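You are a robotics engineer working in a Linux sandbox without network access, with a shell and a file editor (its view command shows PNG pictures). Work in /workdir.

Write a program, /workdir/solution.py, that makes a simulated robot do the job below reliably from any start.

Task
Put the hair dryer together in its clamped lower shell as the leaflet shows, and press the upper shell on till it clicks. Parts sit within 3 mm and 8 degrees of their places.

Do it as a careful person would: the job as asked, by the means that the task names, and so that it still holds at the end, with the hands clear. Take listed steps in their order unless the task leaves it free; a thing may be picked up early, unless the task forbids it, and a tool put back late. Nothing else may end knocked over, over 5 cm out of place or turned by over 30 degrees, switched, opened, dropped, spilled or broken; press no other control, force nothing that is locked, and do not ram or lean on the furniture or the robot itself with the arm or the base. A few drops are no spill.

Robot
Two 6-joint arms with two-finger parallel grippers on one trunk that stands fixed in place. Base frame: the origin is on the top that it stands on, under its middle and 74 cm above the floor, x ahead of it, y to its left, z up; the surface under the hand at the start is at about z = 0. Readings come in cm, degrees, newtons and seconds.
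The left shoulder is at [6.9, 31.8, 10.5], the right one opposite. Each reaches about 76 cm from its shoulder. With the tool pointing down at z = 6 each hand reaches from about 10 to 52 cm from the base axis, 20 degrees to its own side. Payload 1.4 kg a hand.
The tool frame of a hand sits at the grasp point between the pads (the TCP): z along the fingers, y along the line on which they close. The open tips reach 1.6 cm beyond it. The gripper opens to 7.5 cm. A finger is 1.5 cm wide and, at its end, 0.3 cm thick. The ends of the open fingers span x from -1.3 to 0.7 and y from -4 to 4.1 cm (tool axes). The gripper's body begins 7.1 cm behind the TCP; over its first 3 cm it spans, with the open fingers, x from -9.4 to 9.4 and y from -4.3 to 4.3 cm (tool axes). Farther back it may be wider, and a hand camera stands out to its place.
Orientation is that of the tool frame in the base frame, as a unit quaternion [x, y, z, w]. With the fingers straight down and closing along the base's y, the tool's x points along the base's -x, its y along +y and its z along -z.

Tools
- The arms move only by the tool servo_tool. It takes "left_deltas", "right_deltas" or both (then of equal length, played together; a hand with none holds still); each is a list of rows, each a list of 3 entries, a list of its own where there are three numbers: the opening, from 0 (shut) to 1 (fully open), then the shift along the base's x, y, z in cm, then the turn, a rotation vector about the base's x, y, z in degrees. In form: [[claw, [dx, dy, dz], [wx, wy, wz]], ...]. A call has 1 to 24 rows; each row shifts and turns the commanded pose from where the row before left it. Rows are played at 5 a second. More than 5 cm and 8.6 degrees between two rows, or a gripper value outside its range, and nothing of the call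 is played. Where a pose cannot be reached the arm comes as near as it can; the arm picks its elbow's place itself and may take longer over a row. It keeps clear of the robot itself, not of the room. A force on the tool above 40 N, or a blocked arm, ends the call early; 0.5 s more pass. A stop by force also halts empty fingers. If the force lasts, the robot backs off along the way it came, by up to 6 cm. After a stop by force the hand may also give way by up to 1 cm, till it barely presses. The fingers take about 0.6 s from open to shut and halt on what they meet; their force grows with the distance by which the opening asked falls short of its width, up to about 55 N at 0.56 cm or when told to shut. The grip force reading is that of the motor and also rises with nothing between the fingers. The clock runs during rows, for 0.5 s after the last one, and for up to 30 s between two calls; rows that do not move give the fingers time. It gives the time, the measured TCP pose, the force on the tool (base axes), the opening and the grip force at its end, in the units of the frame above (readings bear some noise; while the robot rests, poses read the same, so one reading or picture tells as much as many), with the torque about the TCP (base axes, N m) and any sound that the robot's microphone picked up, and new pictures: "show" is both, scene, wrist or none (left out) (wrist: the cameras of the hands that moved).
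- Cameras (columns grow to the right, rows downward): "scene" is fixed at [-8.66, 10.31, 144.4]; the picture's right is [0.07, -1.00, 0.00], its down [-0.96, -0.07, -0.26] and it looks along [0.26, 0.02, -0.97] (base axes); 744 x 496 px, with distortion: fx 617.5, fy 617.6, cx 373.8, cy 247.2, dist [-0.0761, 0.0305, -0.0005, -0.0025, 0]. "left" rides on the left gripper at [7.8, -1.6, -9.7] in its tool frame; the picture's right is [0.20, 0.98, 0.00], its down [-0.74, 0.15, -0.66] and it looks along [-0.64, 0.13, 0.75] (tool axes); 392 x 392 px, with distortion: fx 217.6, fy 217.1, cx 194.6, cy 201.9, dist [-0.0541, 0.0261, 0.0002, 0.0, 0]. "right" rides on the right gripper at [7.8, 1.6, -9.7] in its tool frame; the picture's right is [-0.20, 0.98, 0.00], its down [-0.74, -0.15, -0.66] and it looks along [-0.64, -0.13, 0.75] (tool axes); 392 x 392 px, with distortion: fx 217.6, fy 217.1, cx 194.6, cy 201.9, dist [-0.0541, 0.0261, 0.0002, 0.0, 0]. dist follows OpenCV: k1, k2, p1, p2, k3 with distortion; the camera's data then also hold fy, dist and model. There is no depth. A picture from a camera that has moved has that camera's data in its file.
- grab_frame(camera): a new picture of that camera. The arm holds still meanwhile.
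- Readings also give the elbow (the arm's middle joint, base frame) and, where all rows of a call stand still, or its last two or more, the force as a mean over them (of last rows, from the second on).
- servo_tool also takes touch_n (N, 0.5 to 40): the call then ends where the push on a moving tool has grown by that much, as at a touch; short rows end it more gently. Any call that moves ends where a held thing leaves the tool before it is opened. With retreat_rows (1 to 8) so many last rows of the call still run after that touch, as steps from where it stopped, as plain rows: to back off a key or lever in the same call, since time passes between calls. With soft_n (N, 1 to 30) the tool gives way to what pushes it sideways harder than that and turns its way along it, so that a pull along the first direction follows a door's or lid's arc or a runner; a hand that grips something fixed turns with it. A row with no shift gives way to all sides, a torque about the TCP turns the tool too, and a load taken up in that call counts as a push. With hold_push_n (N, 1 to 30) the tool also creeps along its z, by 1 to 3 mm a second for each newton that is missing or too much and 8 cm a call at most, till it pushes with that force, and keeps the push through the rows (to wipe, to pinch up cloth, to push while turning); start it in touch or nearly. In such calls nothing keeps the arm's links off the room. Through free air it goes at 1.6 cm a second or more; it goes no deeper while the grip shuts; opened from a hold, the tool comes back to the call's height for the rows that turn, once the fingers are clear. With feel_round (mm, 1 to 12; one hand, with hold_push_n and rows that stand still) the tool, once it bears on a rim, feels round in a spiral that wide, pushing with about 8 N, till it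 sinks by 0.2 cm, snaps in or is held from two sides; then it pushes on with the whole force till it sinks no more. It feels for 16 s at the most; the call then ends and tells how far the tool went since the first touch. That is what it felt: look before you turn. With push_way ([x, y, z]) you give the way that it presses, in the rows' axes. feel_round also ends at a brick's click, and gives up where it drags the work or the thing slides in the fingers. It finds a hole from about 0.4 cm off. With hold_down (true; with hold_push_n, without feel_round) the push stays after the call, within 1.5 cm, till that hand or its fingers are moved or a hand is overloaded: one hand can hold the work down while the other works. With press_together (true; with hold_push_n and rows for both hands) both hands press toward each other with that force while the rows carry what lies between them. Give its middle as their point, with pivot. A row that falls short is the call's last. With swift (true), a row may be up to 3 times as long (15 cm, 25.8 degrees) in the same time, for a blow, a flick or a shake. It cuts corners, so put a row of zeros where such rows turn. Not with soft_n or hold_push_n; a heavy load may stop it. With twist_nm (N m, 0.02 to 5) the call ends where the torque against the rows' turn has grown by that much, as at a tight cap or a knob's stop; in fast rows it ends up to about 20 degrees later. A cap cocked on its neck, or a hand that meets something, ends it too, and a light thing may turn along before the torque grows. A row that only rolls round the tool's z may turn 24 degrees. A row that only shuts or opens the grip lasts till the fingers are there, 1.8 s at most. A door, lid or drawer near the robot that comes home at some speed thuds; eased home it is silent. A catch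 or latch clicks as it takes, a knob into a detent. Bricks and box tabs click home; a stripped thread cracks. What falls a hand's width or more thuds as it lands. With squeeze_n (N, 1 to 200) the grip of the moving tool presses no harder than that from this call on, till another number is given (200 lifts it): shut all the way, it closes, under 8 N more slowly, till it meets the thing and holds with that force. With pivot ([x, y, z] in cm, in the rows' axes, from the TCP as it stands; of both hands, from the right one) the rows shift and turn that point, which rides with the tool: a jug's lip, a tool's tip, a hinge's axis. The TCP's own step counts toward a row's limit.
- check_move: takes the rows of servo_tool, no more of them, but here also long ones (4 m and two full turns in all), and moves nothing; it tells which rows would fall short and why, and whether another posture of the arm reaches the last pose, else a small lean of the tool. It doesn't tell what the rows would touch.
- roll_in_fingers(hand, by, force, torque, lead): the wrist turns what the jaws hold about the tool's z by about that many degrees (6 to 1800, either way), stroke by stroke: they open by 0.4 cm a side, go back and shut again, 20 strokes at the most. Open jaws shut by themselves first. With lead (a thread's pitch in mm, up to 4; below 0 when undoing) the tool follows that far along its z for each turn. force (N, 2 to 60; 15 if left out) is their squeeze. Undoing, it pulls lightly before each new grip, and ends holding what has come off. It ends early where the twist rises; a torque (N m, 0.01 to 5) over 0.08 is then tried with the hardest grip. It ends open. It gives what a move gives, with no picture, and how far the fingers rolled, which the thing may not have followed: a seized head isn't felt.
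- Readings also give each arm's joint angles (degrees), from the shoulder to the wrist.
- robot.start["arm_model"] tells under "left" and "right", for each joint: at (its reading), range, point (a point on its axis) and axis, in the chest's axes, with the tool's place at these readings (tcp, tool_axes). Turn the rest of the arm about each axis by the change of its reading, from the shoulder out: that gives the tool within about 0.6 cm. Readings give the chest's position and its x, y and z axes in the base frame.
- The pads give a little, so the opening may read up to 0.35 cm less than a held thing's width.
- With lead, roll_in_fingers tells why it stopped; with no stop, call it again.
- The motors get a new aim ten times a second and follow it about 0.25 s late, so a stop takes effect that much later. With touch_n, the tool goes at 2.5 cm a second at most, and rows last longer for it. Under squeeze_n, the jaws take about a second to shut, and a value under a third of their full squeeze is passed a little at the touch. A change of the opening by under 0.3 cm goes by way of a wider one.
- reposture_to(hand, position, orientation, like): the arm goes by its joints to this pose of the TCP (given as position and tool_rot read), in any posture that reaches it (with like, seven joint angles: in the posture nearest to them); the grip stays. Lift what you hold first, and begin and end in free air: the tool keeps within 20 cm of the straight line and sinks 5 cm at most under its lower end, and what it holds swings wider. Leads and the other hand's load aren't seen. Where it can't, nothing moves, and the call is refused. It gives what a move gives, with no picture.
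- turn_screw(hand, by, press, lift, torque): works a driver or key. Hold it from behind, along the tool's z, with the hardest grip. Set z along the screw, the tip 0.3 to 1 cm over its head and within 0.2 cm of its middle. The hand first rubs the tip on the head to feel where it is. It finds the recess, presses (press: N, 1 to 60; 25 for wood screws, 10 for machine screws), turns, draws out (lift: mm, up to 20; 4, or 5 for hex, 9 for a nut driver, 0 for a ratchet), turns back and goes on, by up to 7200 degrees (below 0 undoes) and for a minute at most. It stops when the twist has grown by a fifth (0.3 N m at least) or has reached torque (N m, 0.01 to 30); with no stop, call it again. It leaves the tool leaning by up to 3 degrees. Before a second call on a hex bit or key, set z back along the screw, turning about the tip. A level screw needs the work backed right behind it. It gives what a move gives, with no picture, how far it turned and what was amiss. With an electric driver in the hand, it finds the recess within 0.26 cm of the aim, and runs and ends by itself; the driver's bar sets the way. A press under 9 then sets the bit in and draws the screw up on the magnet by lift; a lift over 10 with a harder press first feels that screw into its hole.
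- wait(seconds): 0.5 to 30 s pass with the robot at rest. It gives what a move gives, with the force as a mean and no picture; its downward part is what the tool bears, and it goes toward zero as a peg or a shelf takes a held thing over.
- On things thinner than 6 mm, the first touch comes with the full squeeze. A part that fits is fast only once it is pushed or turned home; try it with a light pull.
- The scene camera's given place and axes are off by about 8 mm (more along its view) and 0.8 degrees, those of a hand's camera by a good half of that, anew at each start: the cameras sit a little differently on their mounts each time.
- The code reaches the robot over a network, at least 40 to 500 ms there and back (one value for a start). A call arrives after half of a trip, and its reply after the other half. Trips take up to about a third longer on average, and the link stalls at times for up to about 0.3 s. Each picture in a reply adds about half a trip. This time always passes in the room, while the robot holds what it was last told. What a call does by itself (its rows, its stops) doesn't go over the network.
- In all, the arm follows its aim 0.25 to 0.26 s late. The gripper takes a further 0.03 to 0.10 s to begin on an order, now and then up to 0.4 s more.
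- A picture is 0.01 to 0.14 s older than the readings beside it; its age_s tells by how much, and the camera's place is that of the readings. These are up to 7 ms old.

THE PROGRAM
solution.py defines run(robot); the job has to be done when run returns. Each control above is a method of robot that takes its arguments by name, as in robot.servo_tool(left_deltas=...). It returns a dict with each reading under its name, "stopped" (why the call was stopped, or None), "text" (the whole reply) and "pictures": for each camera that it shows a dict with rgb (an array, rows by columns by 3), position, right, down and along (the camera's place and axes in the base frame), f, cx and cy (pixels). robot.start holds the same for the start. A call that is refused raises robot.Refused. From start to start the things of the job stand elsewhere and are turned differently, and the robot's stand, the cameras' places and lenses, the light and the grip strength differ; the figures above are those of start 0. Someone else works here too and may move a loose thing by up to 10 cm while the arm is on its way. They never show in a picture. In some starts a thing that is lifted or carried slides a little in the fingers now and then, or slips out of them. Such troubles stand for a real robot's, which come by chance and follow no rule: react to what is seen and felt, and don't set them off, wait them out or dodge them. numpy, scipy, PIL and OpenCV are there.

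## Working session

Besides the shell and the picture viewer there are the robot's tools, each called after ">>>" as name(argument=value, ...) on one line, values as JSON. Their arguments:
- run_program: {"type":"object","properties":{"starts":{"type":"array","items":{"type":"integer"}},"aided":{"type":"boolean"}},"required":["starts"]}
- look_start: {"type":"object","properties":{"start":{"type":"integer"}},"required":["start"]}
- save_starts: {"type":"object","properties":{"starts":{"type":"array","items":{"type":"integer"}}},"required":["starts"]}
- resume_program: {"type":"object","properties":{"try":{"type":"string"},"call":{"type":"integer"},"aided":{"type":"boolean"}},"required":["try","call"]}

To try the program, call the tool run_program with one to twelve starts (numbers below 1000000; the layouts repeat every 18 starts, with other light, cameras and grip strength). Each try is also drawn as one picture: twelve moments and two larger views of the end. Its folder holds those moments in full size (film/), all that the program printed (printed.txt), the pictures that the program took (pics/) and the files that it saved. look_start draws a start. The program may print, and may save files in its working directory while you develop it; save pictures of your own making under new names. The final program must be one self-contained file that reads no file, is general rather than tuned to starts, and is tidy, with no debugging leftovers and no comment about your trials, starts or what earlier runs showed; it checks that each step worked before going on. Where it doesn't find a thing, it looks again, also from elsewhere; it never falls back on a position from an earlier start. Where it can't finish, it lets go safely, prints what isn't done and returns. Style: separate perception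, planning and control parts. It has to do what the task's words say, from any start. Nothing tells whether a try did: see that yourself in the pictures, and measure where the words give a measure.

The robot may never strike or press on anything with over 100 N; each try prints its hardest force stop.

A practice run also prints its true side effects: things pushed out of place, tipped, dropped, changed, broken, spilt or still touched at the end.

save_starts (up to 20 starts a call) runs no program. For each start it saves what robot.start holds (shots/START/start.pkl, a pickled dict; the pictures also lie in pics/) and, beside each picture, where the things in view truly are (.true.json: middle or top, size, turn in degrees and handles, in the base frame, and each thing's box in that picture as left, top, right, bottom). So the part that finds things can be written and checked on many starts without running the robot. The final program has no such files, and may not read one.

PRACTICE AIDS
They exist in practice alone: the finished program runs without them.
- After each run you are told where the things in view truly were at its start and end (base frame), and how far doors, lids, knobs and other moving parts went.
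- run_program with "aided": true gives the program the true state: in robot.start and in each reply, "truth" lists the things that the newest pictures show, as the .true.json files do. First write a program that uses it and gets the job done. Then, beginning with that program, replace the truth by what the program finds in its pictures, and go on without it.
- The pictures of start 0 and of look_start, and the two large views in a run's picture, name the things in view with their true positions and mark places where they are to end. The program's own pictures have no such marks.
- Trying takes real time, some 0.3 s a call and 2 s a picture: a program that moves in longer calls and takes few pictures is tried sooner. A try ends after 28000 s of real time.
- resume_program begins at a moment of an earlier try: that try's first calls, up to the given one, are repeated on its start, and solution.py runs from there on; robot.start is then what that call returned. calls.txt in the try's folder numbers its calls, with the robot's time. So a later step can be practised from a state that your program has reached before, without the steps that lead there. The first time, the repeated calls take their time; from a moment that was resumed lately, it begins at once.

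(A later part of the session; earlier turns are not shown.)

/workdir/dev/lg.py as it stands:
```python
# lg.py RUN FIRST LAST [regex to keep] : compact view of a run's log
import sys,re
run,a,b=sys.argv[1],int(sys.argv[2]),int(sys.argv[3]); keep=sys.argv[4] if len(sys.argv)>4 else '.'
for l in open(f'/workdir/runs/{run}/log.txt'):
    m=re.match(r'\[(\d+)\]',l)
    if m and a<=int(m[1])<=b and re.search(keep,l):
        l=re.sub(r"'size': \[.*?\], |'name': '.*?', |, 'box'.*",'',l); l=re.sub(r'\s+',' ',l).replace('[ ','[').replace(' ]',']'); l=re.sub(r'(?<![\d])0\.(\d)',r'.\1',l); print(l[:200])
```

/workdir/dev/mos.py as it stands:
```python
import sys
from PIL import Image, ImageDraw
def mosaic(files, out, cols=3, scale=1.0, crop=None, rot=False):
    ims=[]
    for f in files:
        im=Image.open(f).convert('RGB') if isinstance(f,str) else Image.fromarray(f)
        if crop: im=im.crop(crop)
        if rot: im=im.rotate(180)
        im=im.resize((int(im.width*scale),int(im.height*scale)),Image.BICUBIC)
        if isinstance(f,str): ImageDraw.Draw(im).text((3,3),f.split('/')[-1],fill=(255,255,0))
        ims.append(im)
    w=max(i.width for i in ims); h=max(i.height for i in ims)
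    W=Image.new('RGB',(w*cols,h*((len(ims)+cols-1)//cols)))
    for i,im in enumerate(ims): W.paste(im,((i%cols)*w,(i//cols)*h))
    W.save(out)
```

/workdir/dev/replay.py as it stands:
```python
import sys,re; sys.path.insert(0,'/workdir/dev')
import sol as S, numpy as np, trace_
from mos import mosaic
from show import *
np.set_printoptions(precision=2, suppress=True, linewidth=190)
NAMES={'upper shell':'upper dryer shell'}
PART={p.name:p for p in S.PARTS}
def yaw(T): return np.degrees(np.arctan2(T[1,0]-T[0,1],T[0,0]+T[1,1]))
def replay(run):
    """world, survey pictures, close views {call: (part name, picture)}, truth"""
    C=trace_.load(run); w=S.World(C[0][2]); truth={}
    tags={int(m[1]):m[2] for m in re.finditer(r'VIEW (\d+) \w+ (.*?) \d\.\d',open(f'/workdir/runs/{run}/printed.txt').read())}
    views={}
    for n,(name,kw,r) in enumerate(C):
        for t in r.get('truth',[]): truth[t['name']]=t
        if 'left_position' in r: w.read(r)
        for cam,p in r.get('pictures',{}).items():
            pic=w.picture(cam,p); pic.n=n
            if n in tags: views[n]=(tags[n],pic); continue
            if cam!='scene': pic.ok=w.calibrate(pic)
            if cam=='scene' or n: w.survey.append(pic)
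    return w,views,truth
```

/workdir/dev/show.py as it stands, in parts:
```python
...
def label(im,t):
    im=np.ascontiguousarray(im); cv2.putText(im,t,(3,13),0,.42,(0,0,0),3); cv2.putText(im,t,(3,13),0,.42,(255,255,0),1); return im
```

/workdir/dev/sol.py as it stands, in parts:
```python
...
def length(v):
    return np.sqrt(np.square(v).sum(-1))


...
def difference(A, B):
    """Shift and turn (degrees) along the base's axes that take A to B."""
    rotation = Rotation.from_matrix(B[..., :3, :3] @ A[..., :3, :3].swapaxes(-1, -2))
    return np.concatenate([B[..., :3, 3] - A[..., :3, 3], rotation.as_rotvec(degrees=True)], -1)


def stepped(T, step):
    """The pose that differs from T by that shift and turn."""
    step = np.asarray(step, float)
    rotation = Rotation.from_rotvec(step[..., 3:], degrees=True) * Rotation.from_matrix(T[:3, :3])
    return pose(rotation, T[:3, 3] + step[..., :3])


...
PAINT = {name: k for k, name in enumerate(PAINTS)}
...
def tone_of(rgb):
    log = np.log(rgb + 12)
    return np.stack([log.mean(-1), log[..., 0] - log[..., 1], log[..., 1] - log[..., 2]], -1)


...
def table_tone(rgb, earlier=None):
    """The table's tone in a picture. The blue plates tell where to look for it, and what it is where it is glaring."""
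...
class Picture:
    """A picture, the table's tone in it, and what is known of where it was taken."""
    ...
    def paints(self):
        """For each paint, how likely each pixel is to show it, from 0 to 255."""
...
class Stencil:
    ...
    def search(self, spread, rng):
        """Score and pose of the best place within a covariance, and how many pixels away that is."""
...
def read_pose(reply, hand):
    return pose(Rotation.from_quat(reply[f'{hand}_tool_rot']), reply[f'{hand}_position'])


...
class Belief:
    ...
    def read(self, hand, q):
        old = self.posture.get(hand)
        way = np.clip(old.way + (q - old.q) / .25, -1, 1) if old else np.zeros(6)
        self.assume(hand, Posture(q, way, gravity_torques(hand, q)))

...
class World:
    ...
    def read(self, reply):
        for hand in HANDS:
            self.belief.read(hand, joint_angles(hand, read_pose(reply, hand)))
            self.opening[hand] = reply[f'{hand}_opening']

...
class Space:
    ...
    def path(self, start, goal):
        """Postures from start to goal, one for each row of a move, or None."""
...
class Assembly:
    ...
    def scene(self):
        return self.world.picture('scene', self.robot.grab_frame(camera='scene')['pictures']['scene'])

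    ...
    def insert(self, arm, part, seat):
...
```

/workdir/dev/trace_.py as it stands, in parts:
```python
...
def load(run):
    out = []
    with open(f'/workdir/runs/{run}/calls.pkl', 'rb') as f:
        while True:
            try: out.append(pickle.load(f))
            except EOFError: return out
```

```bash
cd /workdir && python dev/lg.py 014_start34 455 480 'ROUTE|recog|FIND|SETB' | cut -c1-150; echo; python dev/lg.py 014_start33 20 186 'ROUTE|recog.*heater|FIND|SETB|PICK|PUT|track.*heater|SURV' | cut -c1-150 | head -48
```

```text
[456] recognise cord sleeve [454, 456] q.95 at [13.91 -34.44 1.2] y-97 err [-1.19 -.14 -0.] y-1 (t0) 1s 
[458] recognise cord sleeve [454, 456, 458] q.97 at [13.9 -34.42 1.19] y-97 err [-1.2 -.12 -.01] y-1 (t0) 1s 
[458] ROUTE cord sleeve NONE 
[460] FIND cord sleeve t 694.9 
[462] recognise cord sleeve [462] q1.08 at [13.98 -34.3 1.2] y-97 err [-1.12 0. 0.] y-1 (t0) 1s 
[465] recognise cord sleeve [462, 465] q1.08 at [13.98 -34.3 1.2] y-97 err [-1.12 0. 0.] y-1 (t0) 1s 
[465] ROUTE cord sleeve NONE 
[467] FIND cord sleeve t 709.7 
[469] recognise cord sleeve [469] q.00 1s 
[471] recognise cord sleeve [469, 471] q.00 5s 
[473] recognise cord sleeve [473] q.63 at [-2.88 -26.76 1.2] y94 err [-17.98 7.54 -0.] y10 (t0) 2s 
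[473] SETBACK no clear path for the right hand 
[475] FIND cord sleeve t 732.5 
[475] SETBACK no clear path for the right hand 
[477] FIND cord sleeve t 736.4 
[477] SETBACK no clear path for the right hand 

[20] recognise heater coil [20] q.00 3s 
[22] recognise heater coil [20, 22] q.00 6s 
[24] recognise heater coil [24] q.85 at [48.51 20.37 2.62] y148 err [-1.49 1.87 .02] y-6 (t66) 5s 
[26] recognise heater coil [26] q.71 at [49.5 19.31 2.56] y159 err [-.5 .81 -.04] y5 (t66) 2s 
[28] track 28 heater coil q.66 c.41 e.38 n541 d[.07 -.08 0. -.43 .01 -.06] at [49.59 19.4 2.59] y-26 err [-.41 .9 -.01] y-0 (t66) 
[28] recognise heater coil [26, 28] q.65 at [49.59 19.4 2.59] y-26 err [-.41 .9 -.01] y-0 (t66) 2s 
[30] track 26 heater coil q.72 c.49 e.39 n418 d[.03 .07 -.03 0. -.98 -.33] at [49.61 19.4 2.59] y-24 err [-.39 .9 -.01] y2 (t66) 
[30] recognise heater coil [26, 28, 30] q.68 at [49.61 19.4 2.59] y-24 err [-.39 .9 -.01] y2 (t66) 10s 
[30] ROUTE heater coil left lean10 w5.4 to [40. 29.] .2 
[30] PICK left heater coil t None 
[35] track 35 heater coil FAIL at [49.61 19.4 2.59] y-24 err [-.39 .9 -.01] y2 (t66) 
[35] SETBACK the heater coil is not where it was 
[37] FIND heater coil t 137.0 
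[39] recognise heater coil [39] q.65 at [49.44 19.43 2.48] y157 err [-.56 .93 -.12] y3 (t66) 4s 
[41] recognise heater coil [39, 41] q.00 5s 
[43] recognise heater coil [43] q.80 at [48.43 20.25 2.6] y-33 err [-1.57 1.75 0.] y-7 (t66) 6s 
[45] recognise heater coil [45] q.00 2s 
[47] track 45 heater coil q.63 c.42 e.34 n436 d[.09 .18 -.16 .12 -.07 .73] at [49.65 19.38 2.41] y155 err [-.35 .88 -.19] y1 (t66) 
[47] recognise heater coil [45, 47] q.67 at [49.65 19.38 2.41] y155 err [-.35 .88 -.19] y1 (t66) 7s 
[49] track 47 heater coil q.63 c.46 e.31 n600 d[.07 -.34 -.05 -.35 -.73 .29] at [49.68 19.53 2.57] y155 err [-.32 1.03 -.03] y1 (t66) 
[49] recognise heater coil [45, 47, 49] q.72 at [49.68 19.53 2.57] y155 err [-.32 1.03 -.03] y1 (t66) 8s 
[49] ROUTE heater coil left lean20 w5.4 to [10. 55.] > left lean10 w5.4 to [40. 29.] 2.4 
[49] PICK left heater coil t None 
[52] track 52 heater coil FAIL at [49.68 19.53 2.57] y155 err [-.32 1.03 -.03] y1 (t66) 
[52] SETBACK the heater coil is not where it was 
[54] FIND heater coil t 198.5 
[56] recognise heater coil [56] q.63 at [49.5 19.47 2.54] y157 err [-.5 .97 -.06] y3 (t66) 3s 
[58] track 58 heater coil FAIL at [49.5 19.47 2.55] y157 err [-.5 .97 -.05] y3 (t66) 
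[58] recognise heater coil [56, 58] q.62 at [49.5 19.47 2.55] y157 err [-.5 .97 -.05] y3 (t66) 2s 
[60] track 58 heater coil q.61 c.39 e.34 n456 d[.1 -.07 -.04 -.11 .48 -.51] at [49.55 19.4 2.51] y156 err [-.45 .9 -.09] y2 (t66) 
[60] recognise heater coil [56, 58, 60] q.64 at [49.55 19.4 2.51] y156 err [-.45 .9 -.09] y2 (t66) 5s 
[62] track 62 heater coil q.65 c.31 e.48 n626 d[.03 -.01 .08 -1.17 .69 -.83] at [49.48 19.43 2.64] y156 err [-.52 .93 .04] y2 (t66) 
[62] recognise heater coil [56, 58, 60, 62] q.65 at [49.48 19.43 2.64] y156 err [-.52 .93 .04] y2 (t66) 8s 
[62] ROUTE heater coil left lean20 w5.4 to [10. 55.] > left lean10 w5.4 to [40. 29.] 2.5 
[62] PICK left heater coil t None 
[66] track 66 heater coil q.64 c.37 e.39 n545 d[.02 .04 -.08 .1 -.16 .25] at [49.51 19.44 2.61] y156 err [-.49 .94 .01] y2 (t66) 
[68] track 68 heater coil q.61 c.35 e.38 n566 d[.03 .01 -0. .04 -.09 .2] at [49.53 19.44 2.61] y156 err [-.47 .94 .01] y2 (t66) 
[74] track 74 heater coil q.64 c.42 e.35 n575 d[.06 -.12 -.03 -.74 -.2 .55] at [49.49 19.32 5.22] y157 err [-.21 1.02 .02] y2 (t68) loc [-.12 -.06 .01
[74] ROUTE heater coil left lean20 w5.4 to [10. 55.] > left lean10 w5.4 to [40. 29.] 2.3 
[74] PUT_DOWN left heater coil t None 
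[77] track 77 heater coil FAIL at [9.87 54.94 6.44] y-180 err [-1.13 .34 .64] y2 (t63) loc [-.12 -.06 .01 .41 -.39 -.64] 
[91] track 91 heater coil FAIL at [10.12 54.77 2.98] y-180 err [-1.68 .07 .38] y2 (t74) 
[91] FIND heater coil t None 
[93] recognise heater coil [93] q.00 3s 
[95] recognise heater coil [93, 95] q.00 2s 
[97] recognise heater coil [97] q.97 at [10.99 55.37 2.6] y0 err [-.81 .67 0.] y2 (t74) 2s 
[99] recognise heater coil [99] q.00 4s 
[101] recognise heater coil [99, 101] q.00 5s 
```

```bash
cd /workdir && rm -f tmp/a.png; cat > tmp/v1.py <<'EOF'
# v1.py RUN n1 n2 ...: plain pictures of those calls
import sys; sys.path.insert(0,'dev')
from replay import *
C=trace_.load(sys.argv[1]); ims=[]
for n in map(int,sys.argv[2:]):
    for cam,d in C[n][2]['pictures'].items(): ims.append(label(cv2.resize(d['rgb'],(392,392) if cam!='scene' else (588,392)),f'{n}'))
mosaic(ims,'/workdir/tmp/a.png',cols=min(4,len(ims)))
EOF
python tmp/v1.py 014_start33 20 26 28 35 66 77 93 99; grep -o '"name": "heater[^}]*' shots/15/pics/*scene.true.json | head -2;  python -c "
import sys; sys.path.insert(0,'dev'); import trace_
C=trace_.load('014_start33'); print([t for t in C[0][2]['truth'] if 'heater' in t['name']])"
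```

```text
"name": "heater coil", "centre": [50.0, 18.5, 2.6], "size": [5.4, 5.2, 5.2], "yaw": 64.0, "tilt": 66, "foot_top_z": [-0.8, 6.0], "box": [290, 234, 312, 251]
[{'name': 'heater coil', 'centre': [50.0, 18.5, 2.6], 'size': [5.4, 5.2, 5.2], 'yaw': 64.0, 'tilt': 66, 'foot_top_z': [-0.8, 6.0]}]
```

View /workdir/tmp/a.png

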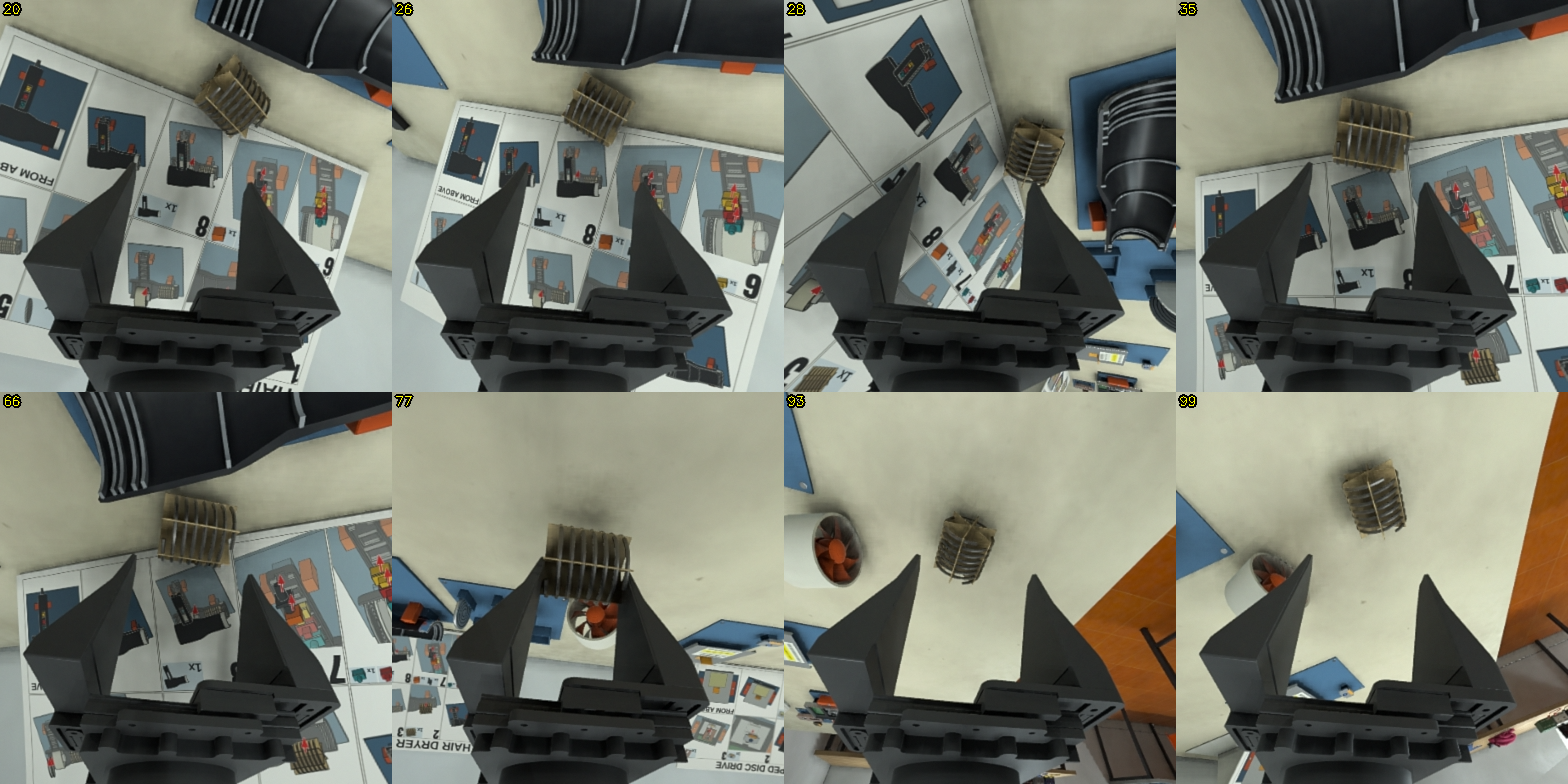

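```bash
cd /workdir && cat > tmp/h1.py <<'EOF'
import sys; sys.path.insert(0,'dev')
from replay import *
C=trace_.load('014_start33'); tone=None; ims=[]
for n,(name,kw,r) in enumerate(C[:100]):
    d=r.get('pictures',{}).get('left')
    if d is None: continue
    tone=S.table_tone(d['rgb'],tone)
    if n in (0,5,20,26,66,77,93,99): print(n,tone.round(3))
    if n in (66,93):
        p=S.Picture('left',d,tone); y,x=(135,198) if n==66 else (157,181)
        t=(S.tone_of(cv2.GaussianBlur(d['rgb'].astype('f4'),(0,0),.6))-tone)[y-22:y+22,x-18:x+18].reshape(-1,3)
        print('  heater tones pct',np.percentile(t,[10,30,50,70,90],axis=0).T.round(3).tolist())
        for k in ('tan','wire','table'): ims.append(label(cv2.resize(np.dstack([p.paints[S.PAINT[k]][y-60:y+60,x-60:x+60]]*3),(360,360)),k))
        ims.append(cv2.resize(d['rgb'][y-60:y+60,x-60:x+60],(360,360),interpolation=cv2.INTER_CUBIC))
mosaic(ims,'/workdir/tmp/a.png',cols=4)
EOF
rm -f tmp/a.png; python tmp/h1.py
```

```text
0 [ 5.19 -0.01  0.14]
5 [ 5.14 -0.01  0.14]
20 [4.87 0.07 0.22]
26 [5.73 0.28 0.36]
66 [5.58 0.3  0.39]
  heater tones pct [[-1.74, -1.622, -1.52, -1.386, -1.168], [-0.299, -0.277, -0.254, -0.236, -0.218], [-0.308, -0.235, -0.179, -0.142, -0.096]]
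77 [5.67 0.33 0.47]
93 [5.74 0.32 0.47]
  heater tones pct [[-1.742, -1.626, -1.533, -1.432, -1.288], [-0.319, -0.294, -0.277, -0.258, -0.238], [-0.361, -0.304, -0.255, -0.212, -0.142]]
99 [5.8  0.32 0.47]
```

View /workdir/tmp/a.png

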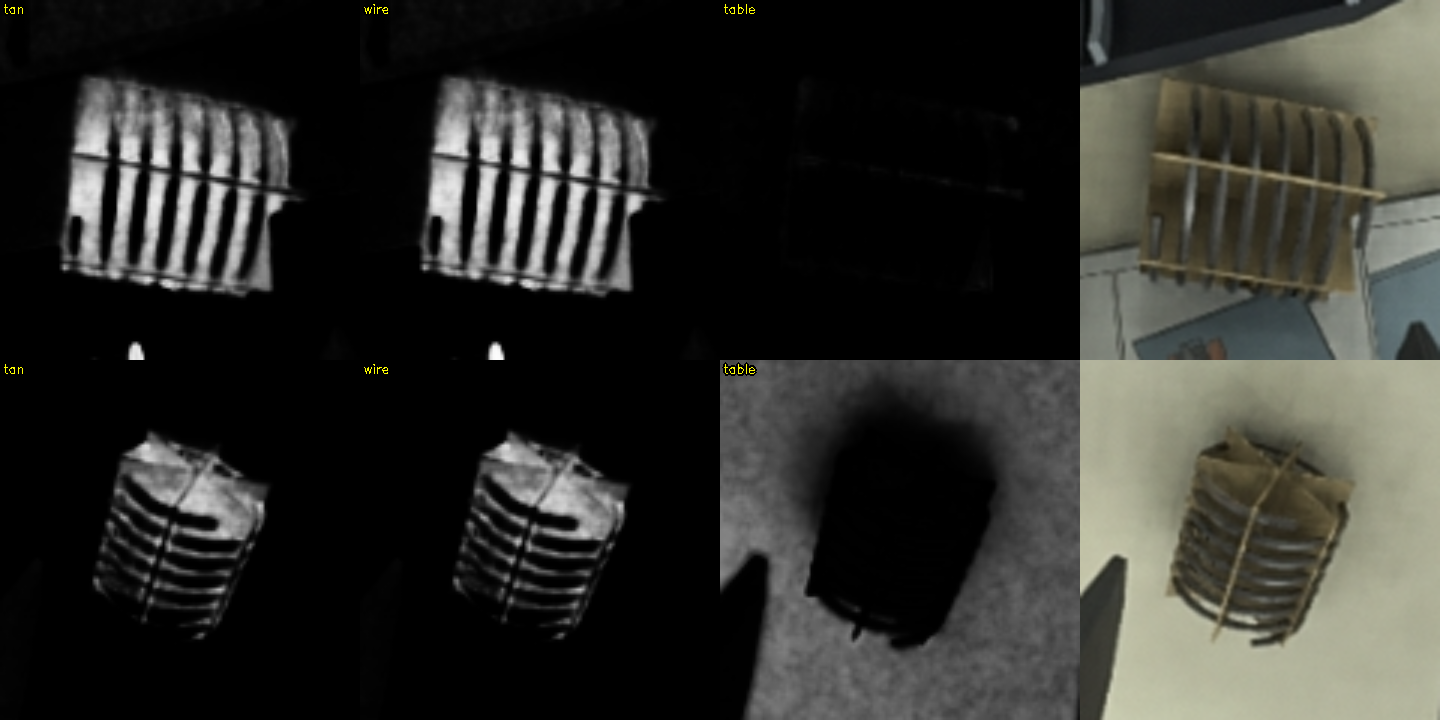

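```bash
cd /workdir && cat > tmp/h2.py <<'EOF'
import sys,glob,pickle; sys.path.insert(0,'dev')
from replay import *
D={}
for run in sorted(glob.glob('runs/01[34]*')):
    C=trace_.load(run[5:]); tone={}; T={}
    for n,(name,kw,r) in enumerate(C):
        for cam,d in r.get('pictures',{}).items():
            tone[cam]=S.table_tone(d['rgb'],tone.get(cam)); T.setdefault(cam,[]).append(tone[cam])
            D.setdefault((run[5:],cam),[]).append((n,cv2.blur(d['rgb'].astype(np.float32),(3,3))[::3,::3].round().astype(np.uint8)))
    for cam,t in T.items():
        if cam=='left':
            t=np.array(t); m=np.median(t,0); print(run[5:],cam,len(t),'first',t[0],'med',m,'lo',t.min(0)-m,'hi',t.max(0)-m,'p90',np.percentile(abs(t-m),90,axis=0))
pickle.dump(D,open('tmp/small.pkl','wb'))
EOF
python tmp/h2.py
```

```text
013_start0 left 105 first [ 5.26 -0.03  0.15] med [ 5.21 -0.02  0.16] lo [-0.31 -0.   -0.01] hi [0.2  0.09 0.08] p90 [0.1 0.  0. ]
013_start10 left 96 first [5.21 0.01 0.19] med [5.18 0.01 0.19] lo [-0.2  -0.01 -0.01] hi [0.24 0.   0.02] p90 [0.13 0.   0.01]
013_start14 left 16 first [5.21 0.08 0.19] med [5.26 0.08 0.19] lo [-0.15 -0.   -0.  ] hi [0.12 0.   0.01] p90 [0.13 0.   0.  ]
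013_start2 left 91 first [5.16 0.02 0.16] med [5.14 0.02 0.16] lo [-0.12 -0.   -0.01] hi [0.15 0.   0.02] p90 [0.1  0.   0.01]
013_start4 left 108 first [ 5.41 -0.02  0.11] med [ 5.35 -0.02  0.11] lo [-0.19 -0.   -0.01] hi [0.14 0.05 0.04] p90 [0.1 0.  0. ]
013_start7 left 81 first [4.83 0.07 0.19] med [4.84 0.07 0.19] lo [-0.15 -0.01 -0.01] hi [0.13 0.   0.  ] p90 [0.09 0.   0.  ]
014_start19 left 68 first [5.2  0.05 0.13] med [5.26 0.05 0.13] lo [-0.15 -0.   -0.  ] hi [0.12 0.   0.  ] p90 [0.07 0.   0.  ]
014_start22 left 99 first [ 5.18 -0.    0.19] med [5.17 0.   0.19] lo [-0.13 -0.   -0.01] hi [0.19 0.   0.01] p90 [0.12 0.   0.  ]
014_start26 left 23 first [ 5.06 -0.04  0.15] med [ 5.18 -0.04  0.15] lo [-0.13 -0.   -0.  ] hi [0.07 0.   0.01] p90 [0.09 0.   0.01]
014_start30 left 36 first [5.26 0.04 0.17] med [5.24 0.04 0.17] lo [-0.22 -0.   -0.01] hi [0.09 0.01 0.02] p90 [0.14 0.01 0.02]
014_start31 left 76 first [5.38 0.03 0.15] med [5.4  0.03 0.15] lo [-0.18 -0.   -0.01] hi [0.26 0.03 0.03] p90 [0.08 0.   0.01]
014_start32 left 59 first [5.15 0.02 0.19] med [5.18 0.02 0.19] lo [-0.16 -0.   -0.01] hi [0.25 0.   0.01] p90 [0.12 0.   0.01]
014_start33 left 48 first [ 5.19 -0.01  0.14] med [5.67 0.3  0.4 ] lo [-0.8  -0.31 -0.26] hi [0.17 0.02 0.07] p90 [0.27 0.16 0.12]
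014_start34 left 64 first [ 5.22 -0.01  0.14] med [ 5.2  -0.01  0.14] lo [-0.25 -0.   -0.01] hi [0.13 0.01 0.02] p90 [0.09 0.   0.  ]
014_start35 left 25 first [5.26 0.03 0.15] med [5.23 0.03 0.15] lo [-0.17 -0.   -0.01] hi [0.12 0.   0.01] p90 [0.14 0.   0.01]
014_start41 left 92 first [ 5.26 -0.08  0.08] med [ 5.18 -0.08  0.08] lo [-0.17 -0.   -0.  ] hi [0.12 0.   0.01] p90 [0.1 0.  0. ]
```

```bash
cd /workdir && python dev/lg.py 014_start19 20 313 'ROUTE|recog.*(heater|fan)|SETB|PICK|PUT|INSERT|track.*loc|SURV|opening' | cut -c1-190 | head -52; grep -l "left the tool" runs/0*/printed.txt
```

```text
[22] recognise heater coil [22] q.97 at [17.12 38.87 2.6] y-132 err [1.12 .37 -0.] y0 (t0) 1s 
[24] recognise heater coil [22, 24] q1.04 at [17.17 38.81 2.61] y-132 err [1.17 .31 .01] y0 (t0) 1s 
[24] ROUTE heater coil left lean10 w5.4 to [10. 60.] > left lean10 w5.4 to [42. 28.] 2.4 
[24] PICK left heater coil t None 
[35] opening left .00 -> 5.34 grip 32.1 
[37] track 37 heater coil q.88 c.70 e.40 n527 d[.1 .13 .18 -.12 .42 -.33] at [17.12 39.1 5.67] y-132 err [1.32 .7 .17] y-0 (t1) loc [.02 .01 -.16 -.29 .67 .27] 
[37] ROUTE heater coil left lean9 w5.4 to [10. 60.] > left lean10 w5.4 to [42. 28.] 2.2 
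[37] PUT_DOWN left heater coil t None 
[40] track 40 heater coil q.91 c.69 e.44 n527 d[-0. 0. .01 0. -.07 -.01] at [10.09 60.04 6.64] y150 err [.99 .74 .74] y-1 (t2) loc [.03 .01 -.18 -.32 .62 .27] 
[54] opening left 6.60 -> 6.62 grip .1 
[56] ROUTE heater coil left lean10 w5.4 to [42. 28.] .1 
[56] PICK left heater coil t None 
[74] opening left .00 -> 5.37 grip 31.4 
[76] track 76 heater coil q.73 c.72 e.27 n604 d[-.05 .02 .02 -.45 -.98 .12] at [9.57 60.26 5.88] y151 err [.57 .86 .48] y1 (t8) loc [-.11 .01 -.15 .09 .93 -.09] 
[76] ROUTE heater coil left lean11 w5.4 to [42. 28.] .1 
[76] INSERT left heater coil t None 
[77] SETBACK stopped in row 18 (left hand): the held thing left the tool; the commanded pose is now the measured one 
[81] recognise heater coil [81] q.91 at [22.81 55.39 2.59] y-73 err [1.11 .49 -.01] y-2 (t25) 3s 
[83] recognise heater coil [81, 83] q.83 at [22.76 55.28 2.6] y108 err [1.06 .38 -0.] y-1 (t25) 2s 
[85] recognise heater coil [81, 83, 85] q.79 at [22.66 55.17 2.61] y108 err [.96 .27 .01] y-1 (t25) 3s 
[85] ROUTE heater coil left lean10 w5.4 to [42. 28.] .3 
[85] PICK left heater coil t None 
[102] opening left .00 -> 5.31 grip 32.2 
[104] track 104 heater coil q.99 c.78 e.45 n559 d[.02 -.02 .06 -1.27 -.01 .09] at [22.36 54.92 5.37] y109 err [1.16 .32 .07] y-0 (t23) loc [-.15 -.03 -.34 -.38 .57 -.08] 
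[104] ROUTE heater coil left lean11 w5.4 to [42. 28.] .3 
[104] INSERT left heater coil t None 
[107] track 107 heater coil q1.05 c.76 e.52 n556 d[-.01 -0. .01 .17 0. .13] at [41.2 27.89 8.83] y1 err [1.1 .09 -.07] y-0 (t40) loc [-.15 -.04 -.34 -.57 .57 -.18] 
[115] track 115 heater coil q1.04 c.79 e.50 n562 d[-.01 0. .01 .13 -.03 .1] at [41.57 27.69 7.34] y-0 err [1.07 .09 -.06] y-0 (t41) loc [-.14 -.05 -.35 -.72 .52 -.25] 
[144] opening left 5.90 -> 5.93 grip .0 
[148] recognise fan motor [148] q1.08 at [30.24 26.75 4.22] y67 err [.94 .05 .02] y0 (t0) 1s 
[150] recognise fan motor [148, 150] q1.11 at [30.08 26.65 4.22] y67 err [.78 -.05 .02] y-0 (t0) 1s 
[150] ROUTE fan motor left lean10 w4.0 to [41. 19.] .2 
[150] PICK left fan motor t None 
[161] opening left .00 -> 3.95 grip 32.8 
[163] track 163 fan motor q.73 c.31 e.79 n107 d[-0. -.01 -.01 -.14 -.1 -.4] at [29.95 26.77 6.89] y66 err [.95 .07 .09] y-1 (t1) loc [.06 .01 -.13 .22 .1 .35] 
[163] ROUTE fan motor left lean10 w4.0 to [41. 19.] .1 
[163] INSERT left fan motor t None 
[164] SETBACK stopped in row 17 (left hand): the held thing left the tool; the commanded pose is now the measured one 
[168] recognise fan motor [168] q.00 6s 
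[170] recognise fan motor [168, 170] q.00 2s 
[172] recognise fan motor [172] q.00 4s 
[174] recognise fan motor [174] q.70 at [38.59 83.92 4.25] y-90 err [25.09 47.02 1.55] y-27 (t90) 5s 
[176] recognise fan motor [174, 176] q.00 9s 
[176] SURVEY t None 
[196] recognise fan motor [179, 182, 184, 188, 191, 194, 196] q.00 6s 
[199] recognise fan motor [199] q.90 at [39.51 83.12 3.94] y-0 err [26.01 46.22 1.24] y75 (t90) 5s 
[202] recognise fan motor [199, 202] q.00 9s 
[204] recognise fan motor [204] q.81 at [41.02 82.43 4.3] y-0 err [27.52 45.53 1.6] y75 (t90) 5s 
[207] recognise fan motor [204, 207] q.87 at [40.96 82.62 4.15] y0 err [27.46 45.72 1.45] y75 (t90) 9s 
[209] recognise fan motor [204, 207, 209] q.67 at [40.97 82.4 4.22] y-1 err [27.47 45.5 1.52] y74 (t90) 9s 
[209] ROUTE fan motor left lean10 w4.0 to [41. 19.] 1.4 
[209] PICK left fan motor t None 
runs/013_start0/printed.txt
runs/013_start14/printed.txt
runs/014_start19/printed.txt
```

```bash
cd /workdir && cat > tmp/f3.py <<'EOF'
import sys,glob; sys.path.insert(0,'dev')
from replay import *
for run in sorted(sum((glob.glob(f'runs/{p}*') for p in sys.argv[1:]),[])):
    if 'left the tool' not in open(run+'/printed.txt').read(): continue
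    C=trace_.load(run[5:])
    for n,(name,kw,r) in enumerate(C):
        if 'left the tool' in str(r.get('stopped')):
            h='left' if 'left_deltas' in kw else 'right'; rows=kw[h+'_deltas']; k=n-1
            while C[k][0]!='servo_tool' or C[k][1].get('squeeze_n') is None: k-=1
            prev=[c[2] for c in C[:n] if 'left_position' in c[2]][-1]; T=S.read_pose(prev,h); P=[]
            for row in rows: T=S.stepped(T,np.r_[row[1],row[2]]); P.append(T[:3,3])
            print(run,n,h,r['stopped'][:22],'of',len(rows),'gripped at call',k,'t',C[k][2]['t'],'call began ~',prev['t'],'ended',r['t'],'pos',r[h+'_position'],'opening',prev[h+'_opening'],r[h+'_opening'],r.get('heard'))
            print('   steps',np.array([S.length(np.array(x[1])) for x in rows]).round(1).tolist()); print('   z',np.array(P)[:,2].round(0).tolist())
EOF
python tmp/f3.py 013 014; rm -f tmp/a.png; python tmp/v1.py 014_start19 163 168 170 172
```

```text
runs/013_start0 669 right stopped in row 1 (righ of 1 gripped at call 663 t 1254.4 call began ~ 1267.0 ended 1269.0 pos [21.52, -16.86, 4.72] opening 4.42 0.0 None
   steps [0.4]
   z [4.0]
runs/013_start0 670 left stopped in row 1 (righ of 3 gripped at call 663 t 1254.4 call began ~ 1269.0 ended 1270.1 pos [33.64, 30.48, 35.99] opening 7.47 7.47 None
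   steps [0.0, 0.0, 0.0]
   z [36.0, 36.0, 36.0]
runs/013_start14 33 left stopped in row 15 (lef of 15 gripped at call 30 t 87.1 call began ~ 89.3 ended 94.2 pos [40.01, 27.63, 11.78] opening 5.42 2.04 None
   steps [0.5, 1.4, 1.4, 1.4, 1.4, 1.8, 1.8, 1.8, 1.9, 1.9, 2.0, 1.4, 1.4, 1.4, 0.0]
   z [8.0, 10.0, 11.0, 13.0, 14.0, 14.0, 15.0, 15.0, 15.0, 15.0, 14.0, 13.0, 12.0, 10.0, 10.0]
runs/014_start19 77 left stopped in row 18 (lef of 24 gripped at call 74 t 175.7 call began ~ 178.3 ended 184.4 pos [28.29, 50.52, 15.12] opening 5.37 1.8 thud
   steps [0.6, 1.4, 1.4, 1.4, 1.4, 1.8, 1.8, 1.8, 1.8, 1.8, 1.8, 1.8, 1.8, 1.8, 1.8, 1.8, 1.8, 1.8, 1.8, 1.9, 1.9, 1.9, 1.9, 1.9]
   z [9.0, 10.0, 11.0, 13.0, 14.0, 14.0, 14.0, 14.0, 14.0, 14.0, 14.0, 14.0, 14.0, 14.0, 14.0, 14.0, 15.0, 15.0, 15.0, 15.0, 15.0, 15.0, 15.0, 15.0]
runs/014_start19 164 left stopped in row 17 (lef of 21 gripped at call 161 t 332.6 call began ~ 335.1 ended 341.3 pos [38.91, 20.62, 16.98] opening 3.95 0.44 None
   steps [0.1, 1.4, 1.4, 1.4, 1.4, 1.1, 1.1, 1.1, 1.1, 1.1, 1.1, 1.1, 1.1, 1.1, 1.2, 1.2, 0.7, 1.4, 1.4, 1.4, 0.0]
   z [10.0, 11.0, 13.0, 14.0, 16.0, 16.0, 16.0, 16.0, 16.0, 17.0, 17.0, 16.0, 16.0, 16.0, 16.0, 16.0, 15.0, 14.0, 12.0, 11.0, 11.0]
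```

View /workdir/tmp/a.png

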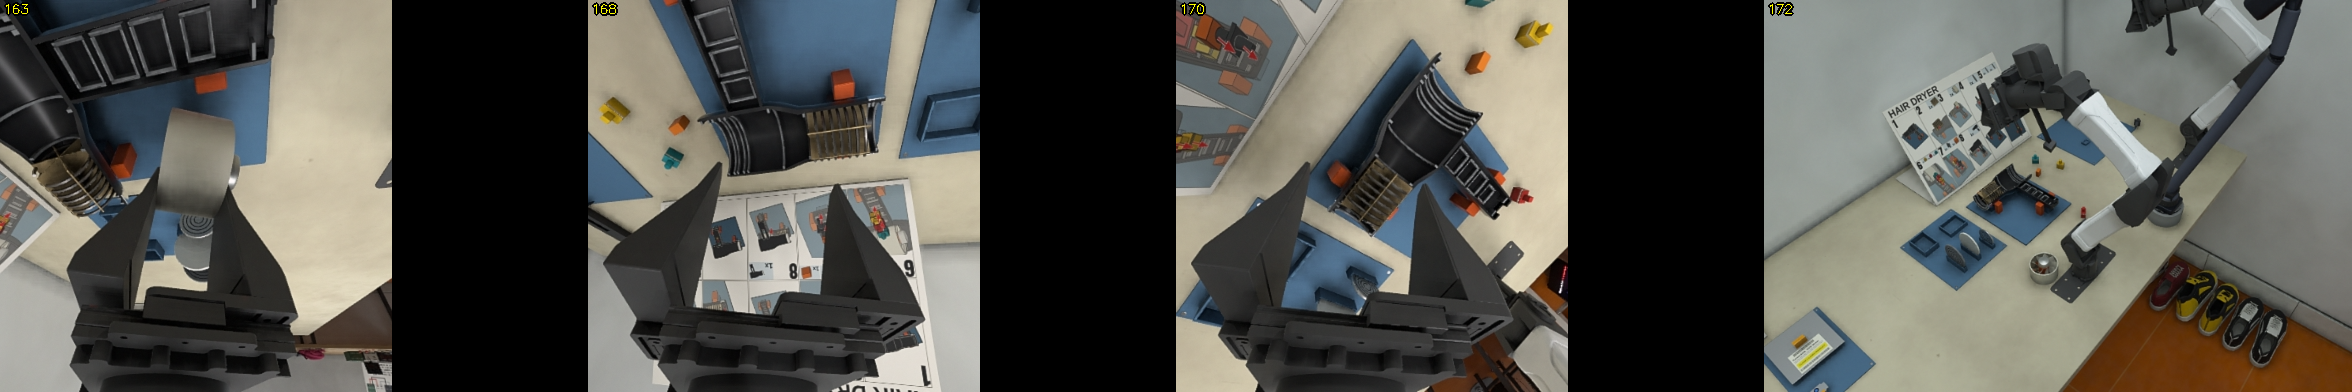

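```bash
cd /workdir && cat > dev/slides.py <<'EOF'
import sys,re,glob,numpy as np
np.set_printoptions(precision=2,suppress=True)
for f in sorted(sum((glob.glob(f'/workdir/runs/{p}*/log.txt') for p in sys.argv[1:]),[])):
    prev=None; out=[]; n=0
    for l in open(f):
        if 'PICK' in l: prev=np.zeros(6); n+=1
        if m:=re.search(r'\[(\d+)\]\s+track \d+ (.*?) (q\S+|FAIL).* loc \[(.*?)\]',l):
            v=np.array(m[4].split(),float); d=v-prev; prev=v
            if np.abs(d[:3]).max()>.33 or np.abs(d[3:]).max()>4 or m[3]=='FAIL': out.append(f'{m[1]} {m[2][:6]} {m[3]} {d[[0,2,4]]}')
    print(f[14:25],n,'picks',out)
EOF
python dev/slides.py 013 014
```

```text
013_start0/ 15 picks []
013_start10 14 picks []
013_start14 1 picks []
013_start2/ 15 picks ['66 heater q0.68 [-0.1   0.04 -5.26]', '275 heat s q0.73 [-0.15 -0.37 -0.39]']
013_start4/ 14 picks ['38 heater q0.87 [-0.05  0.38 -0.77]', '404 speed  q0.90 [-0.19  0.37 -0.95]']
013_start7/ 13 picks []
014_start19 5 picks ['104 heater q0.99 [-0.15 -0.34  0.57]']
014_start22 18 picks ['333 cool-a q0.93 [  0.42  -0.25 -10.92]', '414 heat s q0.77 [-0.2  -0.4  -0.54]']
014_start26 1 picks []
014_start30 4 picks []
014_start31 14 picks ['282 heat s q0.84 [-0.13 -0.39 -1.5 ]', '544 cord s q0.91 [  0.67   0.1  -17.37]']
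014_start32 9 picks ['37 heater FAIL [ 0.  -0.1  0. ]', '88 fan mo FAIL [0.17 0.22 0.06]', '280 cool-a q0.91 [  0.61  -0.27 -10.81]']
014_start33 3 picks ['77 heater FAIL [0. 0. 0.]']
014_start34 10 picks ['318 speed  q0.81 [ 0.2   0.29 -4.84]']
014_start35 2 picks []
014_start41 16 picks []
```

```bash
cd /workdir && python - <<'EOF'
import json,glob
for s in (9,27,3,6,11):
    d=json.load(open(glob.glob(f'shots/{s}/pics/*scene.true.json')[0])); d=d if isinstance(d,list) else d.get('things',d)
    print(s,'; '.join('%s %s y%.0f'%(t['name'][:9],t['centre'][:2],t['yaw']) for t in d))
EOF
ls shots/9/pics; python tmp/r2.py "[(9,8),(9,9),(9,10),(3,7),(3,9),(6,1),(6,9),(11,7),(16,9)]" | cut -c1-170
```

```text
9 nozzle gr [21.0, 1.5] y0; lint filt [16.0, 2.5] y0; intake gr [11.0, 2.5] y0; heater co [16.4, 22.8] y65; fan motor [23.1, -13.4] y96; cool-air  [59.3, -17.2] y-42; heat swit [44.9, -14.9] y-133; speed swi [55.3, 0.0] y4; capacitor [62.3, 9.7] y115; cord slee [56.5, 17.9] y39; upper dry [84.9, 15.0] y136; leaflet [43.3, 33.8] y-3
27 nozzle gr [21.0, 1.5] y0; lint filt [16.0, 2.5] y0; intake gr [11.0, 2.5] y0; heater co [16.4, 22.8] y65; fan motor [23.1, -13.4] y96; cool-air  [59.3, -17.2] y-42; heat swit [44.9, -14.9] y-133; speed swi [55.3, 0.0] y4; capacitor [62.3, 9.7] y115; cord slee [56.5, 17.9] y39; upper dry [84.9, 15.0] y136; leaflet [43.3, 33.8] y-3
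3 nozzle gr [31.5, 29.0] y-90; lint filt [32.5, 34.0] y-90; intake gr [32.5, 39.0] y-90; heater co [58.8, 39.3] y-152; fan motor [35.1, 48.3] y-72; cool-air  [40.9, 1.4] y32; heat swit [15.3, -42.5] y168; speed swi [55.0, -13.9] y51; capacitor [44.6, -6.9] y-20; cord slee [41.4, -44.9] y-86; upper dry [40.1, -25.5] y-90; leaflet [60.4, 10.7] y-91
6 nozzle gr [31.5, 39.0] y-90; lint filt [32.5, 44.0] y-90; intake gr [32.5, 49.0] y-90; heater co [32.6, 26.6] y177; fan motor [44.7, 56.8] y40; cool-air  [32.4, -36.4] y-142; heat swit [18.3, 21.6] y-144; speed swi [27.5, -34.2] y-160; capacitor [37.9, 7.6] y-71; cord slee [15.8, -29.0] y107; upper dry [51.7, -19.1] y-4; clean sle [30.0, 91.0] y-90; taped dri [42.1, 87.0] y-90
11 nozzle gr [26.5, 44.0] y-90; lint filt [27.5, 49.0] y-90; intake gr [27.5, 54.0] y-90; heater co [21.1, 62.9] y-4; fan motor [31.7, 67.5] y-96; cool-air  [33.2, 4.7] y65; heat swit [37.1, 4.7] y8; speed swi [44.7, 28.4] y-129; capacitor [31.9, -16.8] y-101; cord slee [31.6, 10.4] y-153; upper dry [51.3, -12.5] y-74; clean sle [25.0, 96.0] y-90; taped dri [37.1, 92.0] y-90
000_left.json
000_left.png
000_left.true.json
000_right.json
000_right.png
000_right.true.json
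000_scene.json
000_scene.png
000_scene.true.json
9 capacitor [62.3  9.7  1.1] yaw -155 dist [np.float64(59.8), np.float64(68.9)] reachable picks 8 seat moves 66
      -0.58 left lean50 1.8 lower shell 0.46 low -0.58 wall 22.1
      -0.96 left lean50 1.8 lower shell 0.56 low -0.96 wall 22.1
     best room [49.35 54.19] right 79.99999999999999 1.8 [  38.46   58.24   -9.31 -128.65  -13.25   -2.38]
9 cord sleeve [56.31 18.13  1.2 ] yaw 129 dist [np.float64(51.7), np.float64(69.6)] reachable picks 10 seat moves 32
      -1.07 left lean20 2.2 leaflet -0.37 low 1.23 wall 16.8
      -1.19 left lean20 2.2 leaflet -0.49 low 0.67 wall 16.9
     best room [54.27 54.27] left 50.0 2.2 [ -4.54  32.62   6.96 -78.96 -33.73 -34.08]
9 upper shell [77.8  13.04  0.2 ] yaw -134 dist [np.float64(73.8), np.float64(83.7)] reachable picks 0 seat moves 34
     best room [-99. -99.] left 130.0 3.6 [  0.33    nan    nan    nan -33.23 146.66]
3 speed switch [ 55.  -13.9   1. ] yaw 141 dist [np.float64(65.8), np.float64(51.6)] reachable picks 28 seat moves 114
      -0.35 right lean30 1.4 leaflet -0.18 low 0.50 wall 12.3
      -0.98 right lean20 2.2 leaflet -0.98 low 1.11 wall 13.7
     best room [60.89 62.75] left 70.0 2.2 [ -42.77   48.75   -1.6  -117.11    3.54    1.29]
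3 cord sleeve [ 41.7  -44.88   1.2 ] yaw 4 dist [np.float64(83.0), np.float64(38.7)] reachable picks 14 seat moves 52
      -1.18 right lean0 2.2 upper shell 7.28 low 0.81 wall -2.5
      -1.18 right lean0 2.2 upper shell 7.54 low 1.41 wall -2.5
     best room [59.35 55.5 ] right 30.0 2.2 [-26.46  13.28  25.65 -65.39  14.68  26.99]
6 fan motor [45.18 57.2   3.6 ] yaw 130 dist [np.float64(47.7), np.float64(95.6)] reachable picks 0 seat moves 54
     best room [ 3.9  -7.12] left 19.99999999999997 4.0 [ 48.    53.45 -44.65  -5.9  -19.8   81.5 ]
6 cord sleeve [ 15.51 -29.09   1.2 ] yaw -163 dist [np.float64(59.8), np.float64(9.6)] reachable picks 19 seat moves 33
      -0.53 right lean40 2.2 upper shell 10.92 low 0.87 wall 15.1
      -0.78 right lean40 2.2 upper shell 11.01 low 0.41 wall 15.1
     best room [21.87 21.06] right 10.000000000000028 2.2 [  6.79 -41.45  63.13 -31.52   1.76  10.06]
11 speed switch [44.7 28.4  1. ] yaw -39 dist [np.float64(38.7), np.float64(70.1)] reachable picks 29 seat moves 64
      -0.49 left lean20 2.2 heater coil 0.21 low 1.17 wall 21.0
      -0.51 left lean20 1.4 intake grille 0.19 low 0.56 wall 20.5
     best room [52.17 56.95] left 40.0 2.2 [  6.23  10.67  32.83 -74.07 -27.15 -37.67]Traceback (most recent call last):
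  File "/workdir/tmp/r2.py", line 6, in <module>
    p=S.PARTS[k]; r=S.Router(w,p); last=len(r.places)-1; T=w.pose(p)
                    ~~~~~~~~^^^^^
  File "/workdir/dev/sol.py", line 1575, in __init__
    self.places = np.concatenate([world.pose(LOWER_SHELL) @ seats, spots, [world.pose(part)]])
                                                                           ~~~~~~~~~~^^^^^^
  File "/workdir/dev/sol.py", line 1059, in pose
    return self.belief.body(thing.name)
           ~~~~~~~~~~~~~~~~^^^^^^^^^^^^
  File "/workdir/dev/sol.py", line 920, in body
    return self.tool(self.holder[key], x) @ self.local(key, x) if self.holder[key] else self.local(key, x)
                                                                  ~~~~~~~~~~~^^^^^
KeyError: 'cord sleeve'
```

>>> look_start(start=9)

```text
t: 0.0
left_position: [38.76, 22.09, 12.73]
left_tool_rot: [0.0, 1.0, -0.003, -0.006]
left_force: [-0.6, 0.8, -1.0]
left_torque: [-0.03, 0.04, 0.0]
left_opening: 7.5
left_grasp_force: 0.0
left_joint angles: [11.8, 24.9, 0.0, 73.7, 82.0, 89.6, 11.9]
left_elbow: [18.46, 27.49, 34.45]
right_position: [39.73, -29.6, 12.56]
right_tool_rot: [0.0, 1.0, 0.003, -0.008]
right_force: [-0.2, -1.1, -0.1]
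right_torque: [0.01, 0.03, 0.02]
right_opening: 7.5
right_grasp_force: 0.1
right_joint angles: [0.4, 25.5, 0.0, 73.3, 82.1, 89.6, 0.5]
right_elbow: [19.5, -29.97, 34.43]
chest position: [-0.01, -0.02, 10.5]
chest axes: [[1.0, 0.0, 0.0], [0.0, 1.0, 0.0], [0.0, 0.0, 1.0]]
pictures: runs/015_start9/pics/000_scene.png, runs/015_start9/pics/000_right.png, runs/015_start9/pics/000_left.png
```

View /workdir/runs/015_start9/pics/000_scene.png

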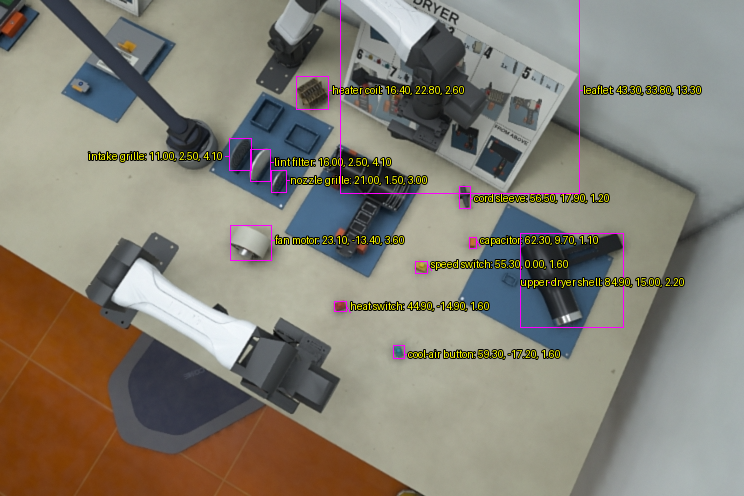

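```bash
cd /workdir && cat > tmp/f4.py <<'EOF'
import sys,glob; sys.path.insert(0,'dev')
from replay import *
for run in ['014_start32','014_start19','014_start22','014_start41']:
    C=trace_.load(run); cmd={h:S.read_pose(C[0][2],h) for h in S.HANDS}; L=[]
    for n,(name,kw,r) in enumerate(C):
        if name!='servo_tool': continue
        h='left' if 'left_deltas' in kw else 'right'
        for row in kw[h+'_deltas']: cmd[h]=S.stepped(cmd[h],np.r_[row[1],row[2]])
        lag=S.difference(S.read_pose(r,h),cmd[h])
        if r['stopped'] or 'out of reach' in r['text']:
            cmd[h]=S.read_pose(r,h); print(run,n,'STOP',[l for l in r['text'].splitlines() if 'reach' in l or 'stopped in' in l][0][:260])
        elif len(kw[h+'_deltas'])>9 and not any(kw[h+'_deltas'][-1][1]) or len(kw[h+'_deltas'])>9 and S.length(np.array(kw[h+'_deltas'][-1][1]))<1e-6: L.append(lag)
        if run[-2:]=='32' and n>423: print('  ',n,h,lag)
    L=np.array(L); print(run,len(L),'mean',L.mean(0),'max',abs(L).max(0))
EOF
python tmp/f4.py
```

```text
014_start32 424 STOP stopped in row 8 (left hand): the force on the tool passed its limit at 40 N (the readings are from after the stop); the commanded pose is now the measured one
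   424 left [ 13.3  -14.3    4.05 -31.47 -25.26  -0.05]
   425 left [ 0.09  0.01 -0.03 -0.12 -0.23  0.  ]
   426 right [ 0.26 -0.2  -0.1  -0.32 -0.15 -0.12]
014_start32 427 STOP stopped in row 7 (left hand): the force on the tool passed its limit at 40 N (the readings are from after the stop); the commanded pose is now the measured one
   427 left [ 12.11 -19.48   3.51 -43.49 -19.17   0.57]
   428 left [-0.09 -1.88 -0.54 -3.77  0.26  0.38]
   429 right [ 0.26 -0.22 -0.09 -0.32 -0.15 -0.12]
   430 left [-0.15  0.02 -0.01  1.31 -0.4  -0.18]
014_start32 432 STOP left hand out of reach, approached as far as the arm can: row 13 (row 13: joint 4 at its end (1 is at the shoulder); short by 1.3 cm and 2.0 degrees)
   432 left [ 0.08  0.23 -1.43  1.57 -0.24 -0.22]
   433 left [ 0.01  0.01 -0.01 -0.    0.    0.  ]
   434 right [ 0.26 -0.22 -0.09 -0.32 -0.15 -0.12]
   435 left [ 0.01  0.02 -0.01 -0.   -0.    0.  ]
   436 right [ 0.26 -0.22 -0.09 -0.32 -0.15 -0.12]
   437 left [ 0.01  0.04 -0.02 -0.   -0.    0.  ]
   438 right [ 0.26 -0.22 -0.09 -0.32 -0.15 -0.12]
   439 left [ 0.01  0.05 -0.02 -0.   -0.    0.  ]
   440 right [ 0.26 -0.22 -0.09 -0.32 -0.15 -0.12]
014_start32 24 mean [ 0.04  0.06 -0.13 -0.02 -0.1  -0.05] max [0.37 0.39 0.44 1.31 1.34 0.47]
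014_start19 77 STOP stopped in row 18 (left hand): the held thing left the tool; the commanded pose is now the measured one
014_start19 164 STOP stopped in row 17 (left hand): the held thing left the tool; the commanded pose is now the measured one
014_start19 52 mean [ 0.07  0.01  0.07  0.09 -0.11 -0.13] max [0.43 0.49 0.76 1.57 1.46 0.78]
014_start22 53 mean [-0.05 -0.02 -0.19  0.04 -0.16 -0.03] max [0.44 0.38 1.   1.11 1.34 0.83]
014_start41 45 mean [ 0.04 -0.09 -0.07 -0.04 -0.09 -0.04] max [0.45 0.34 0.7  0.81 1.09 0.72]
```

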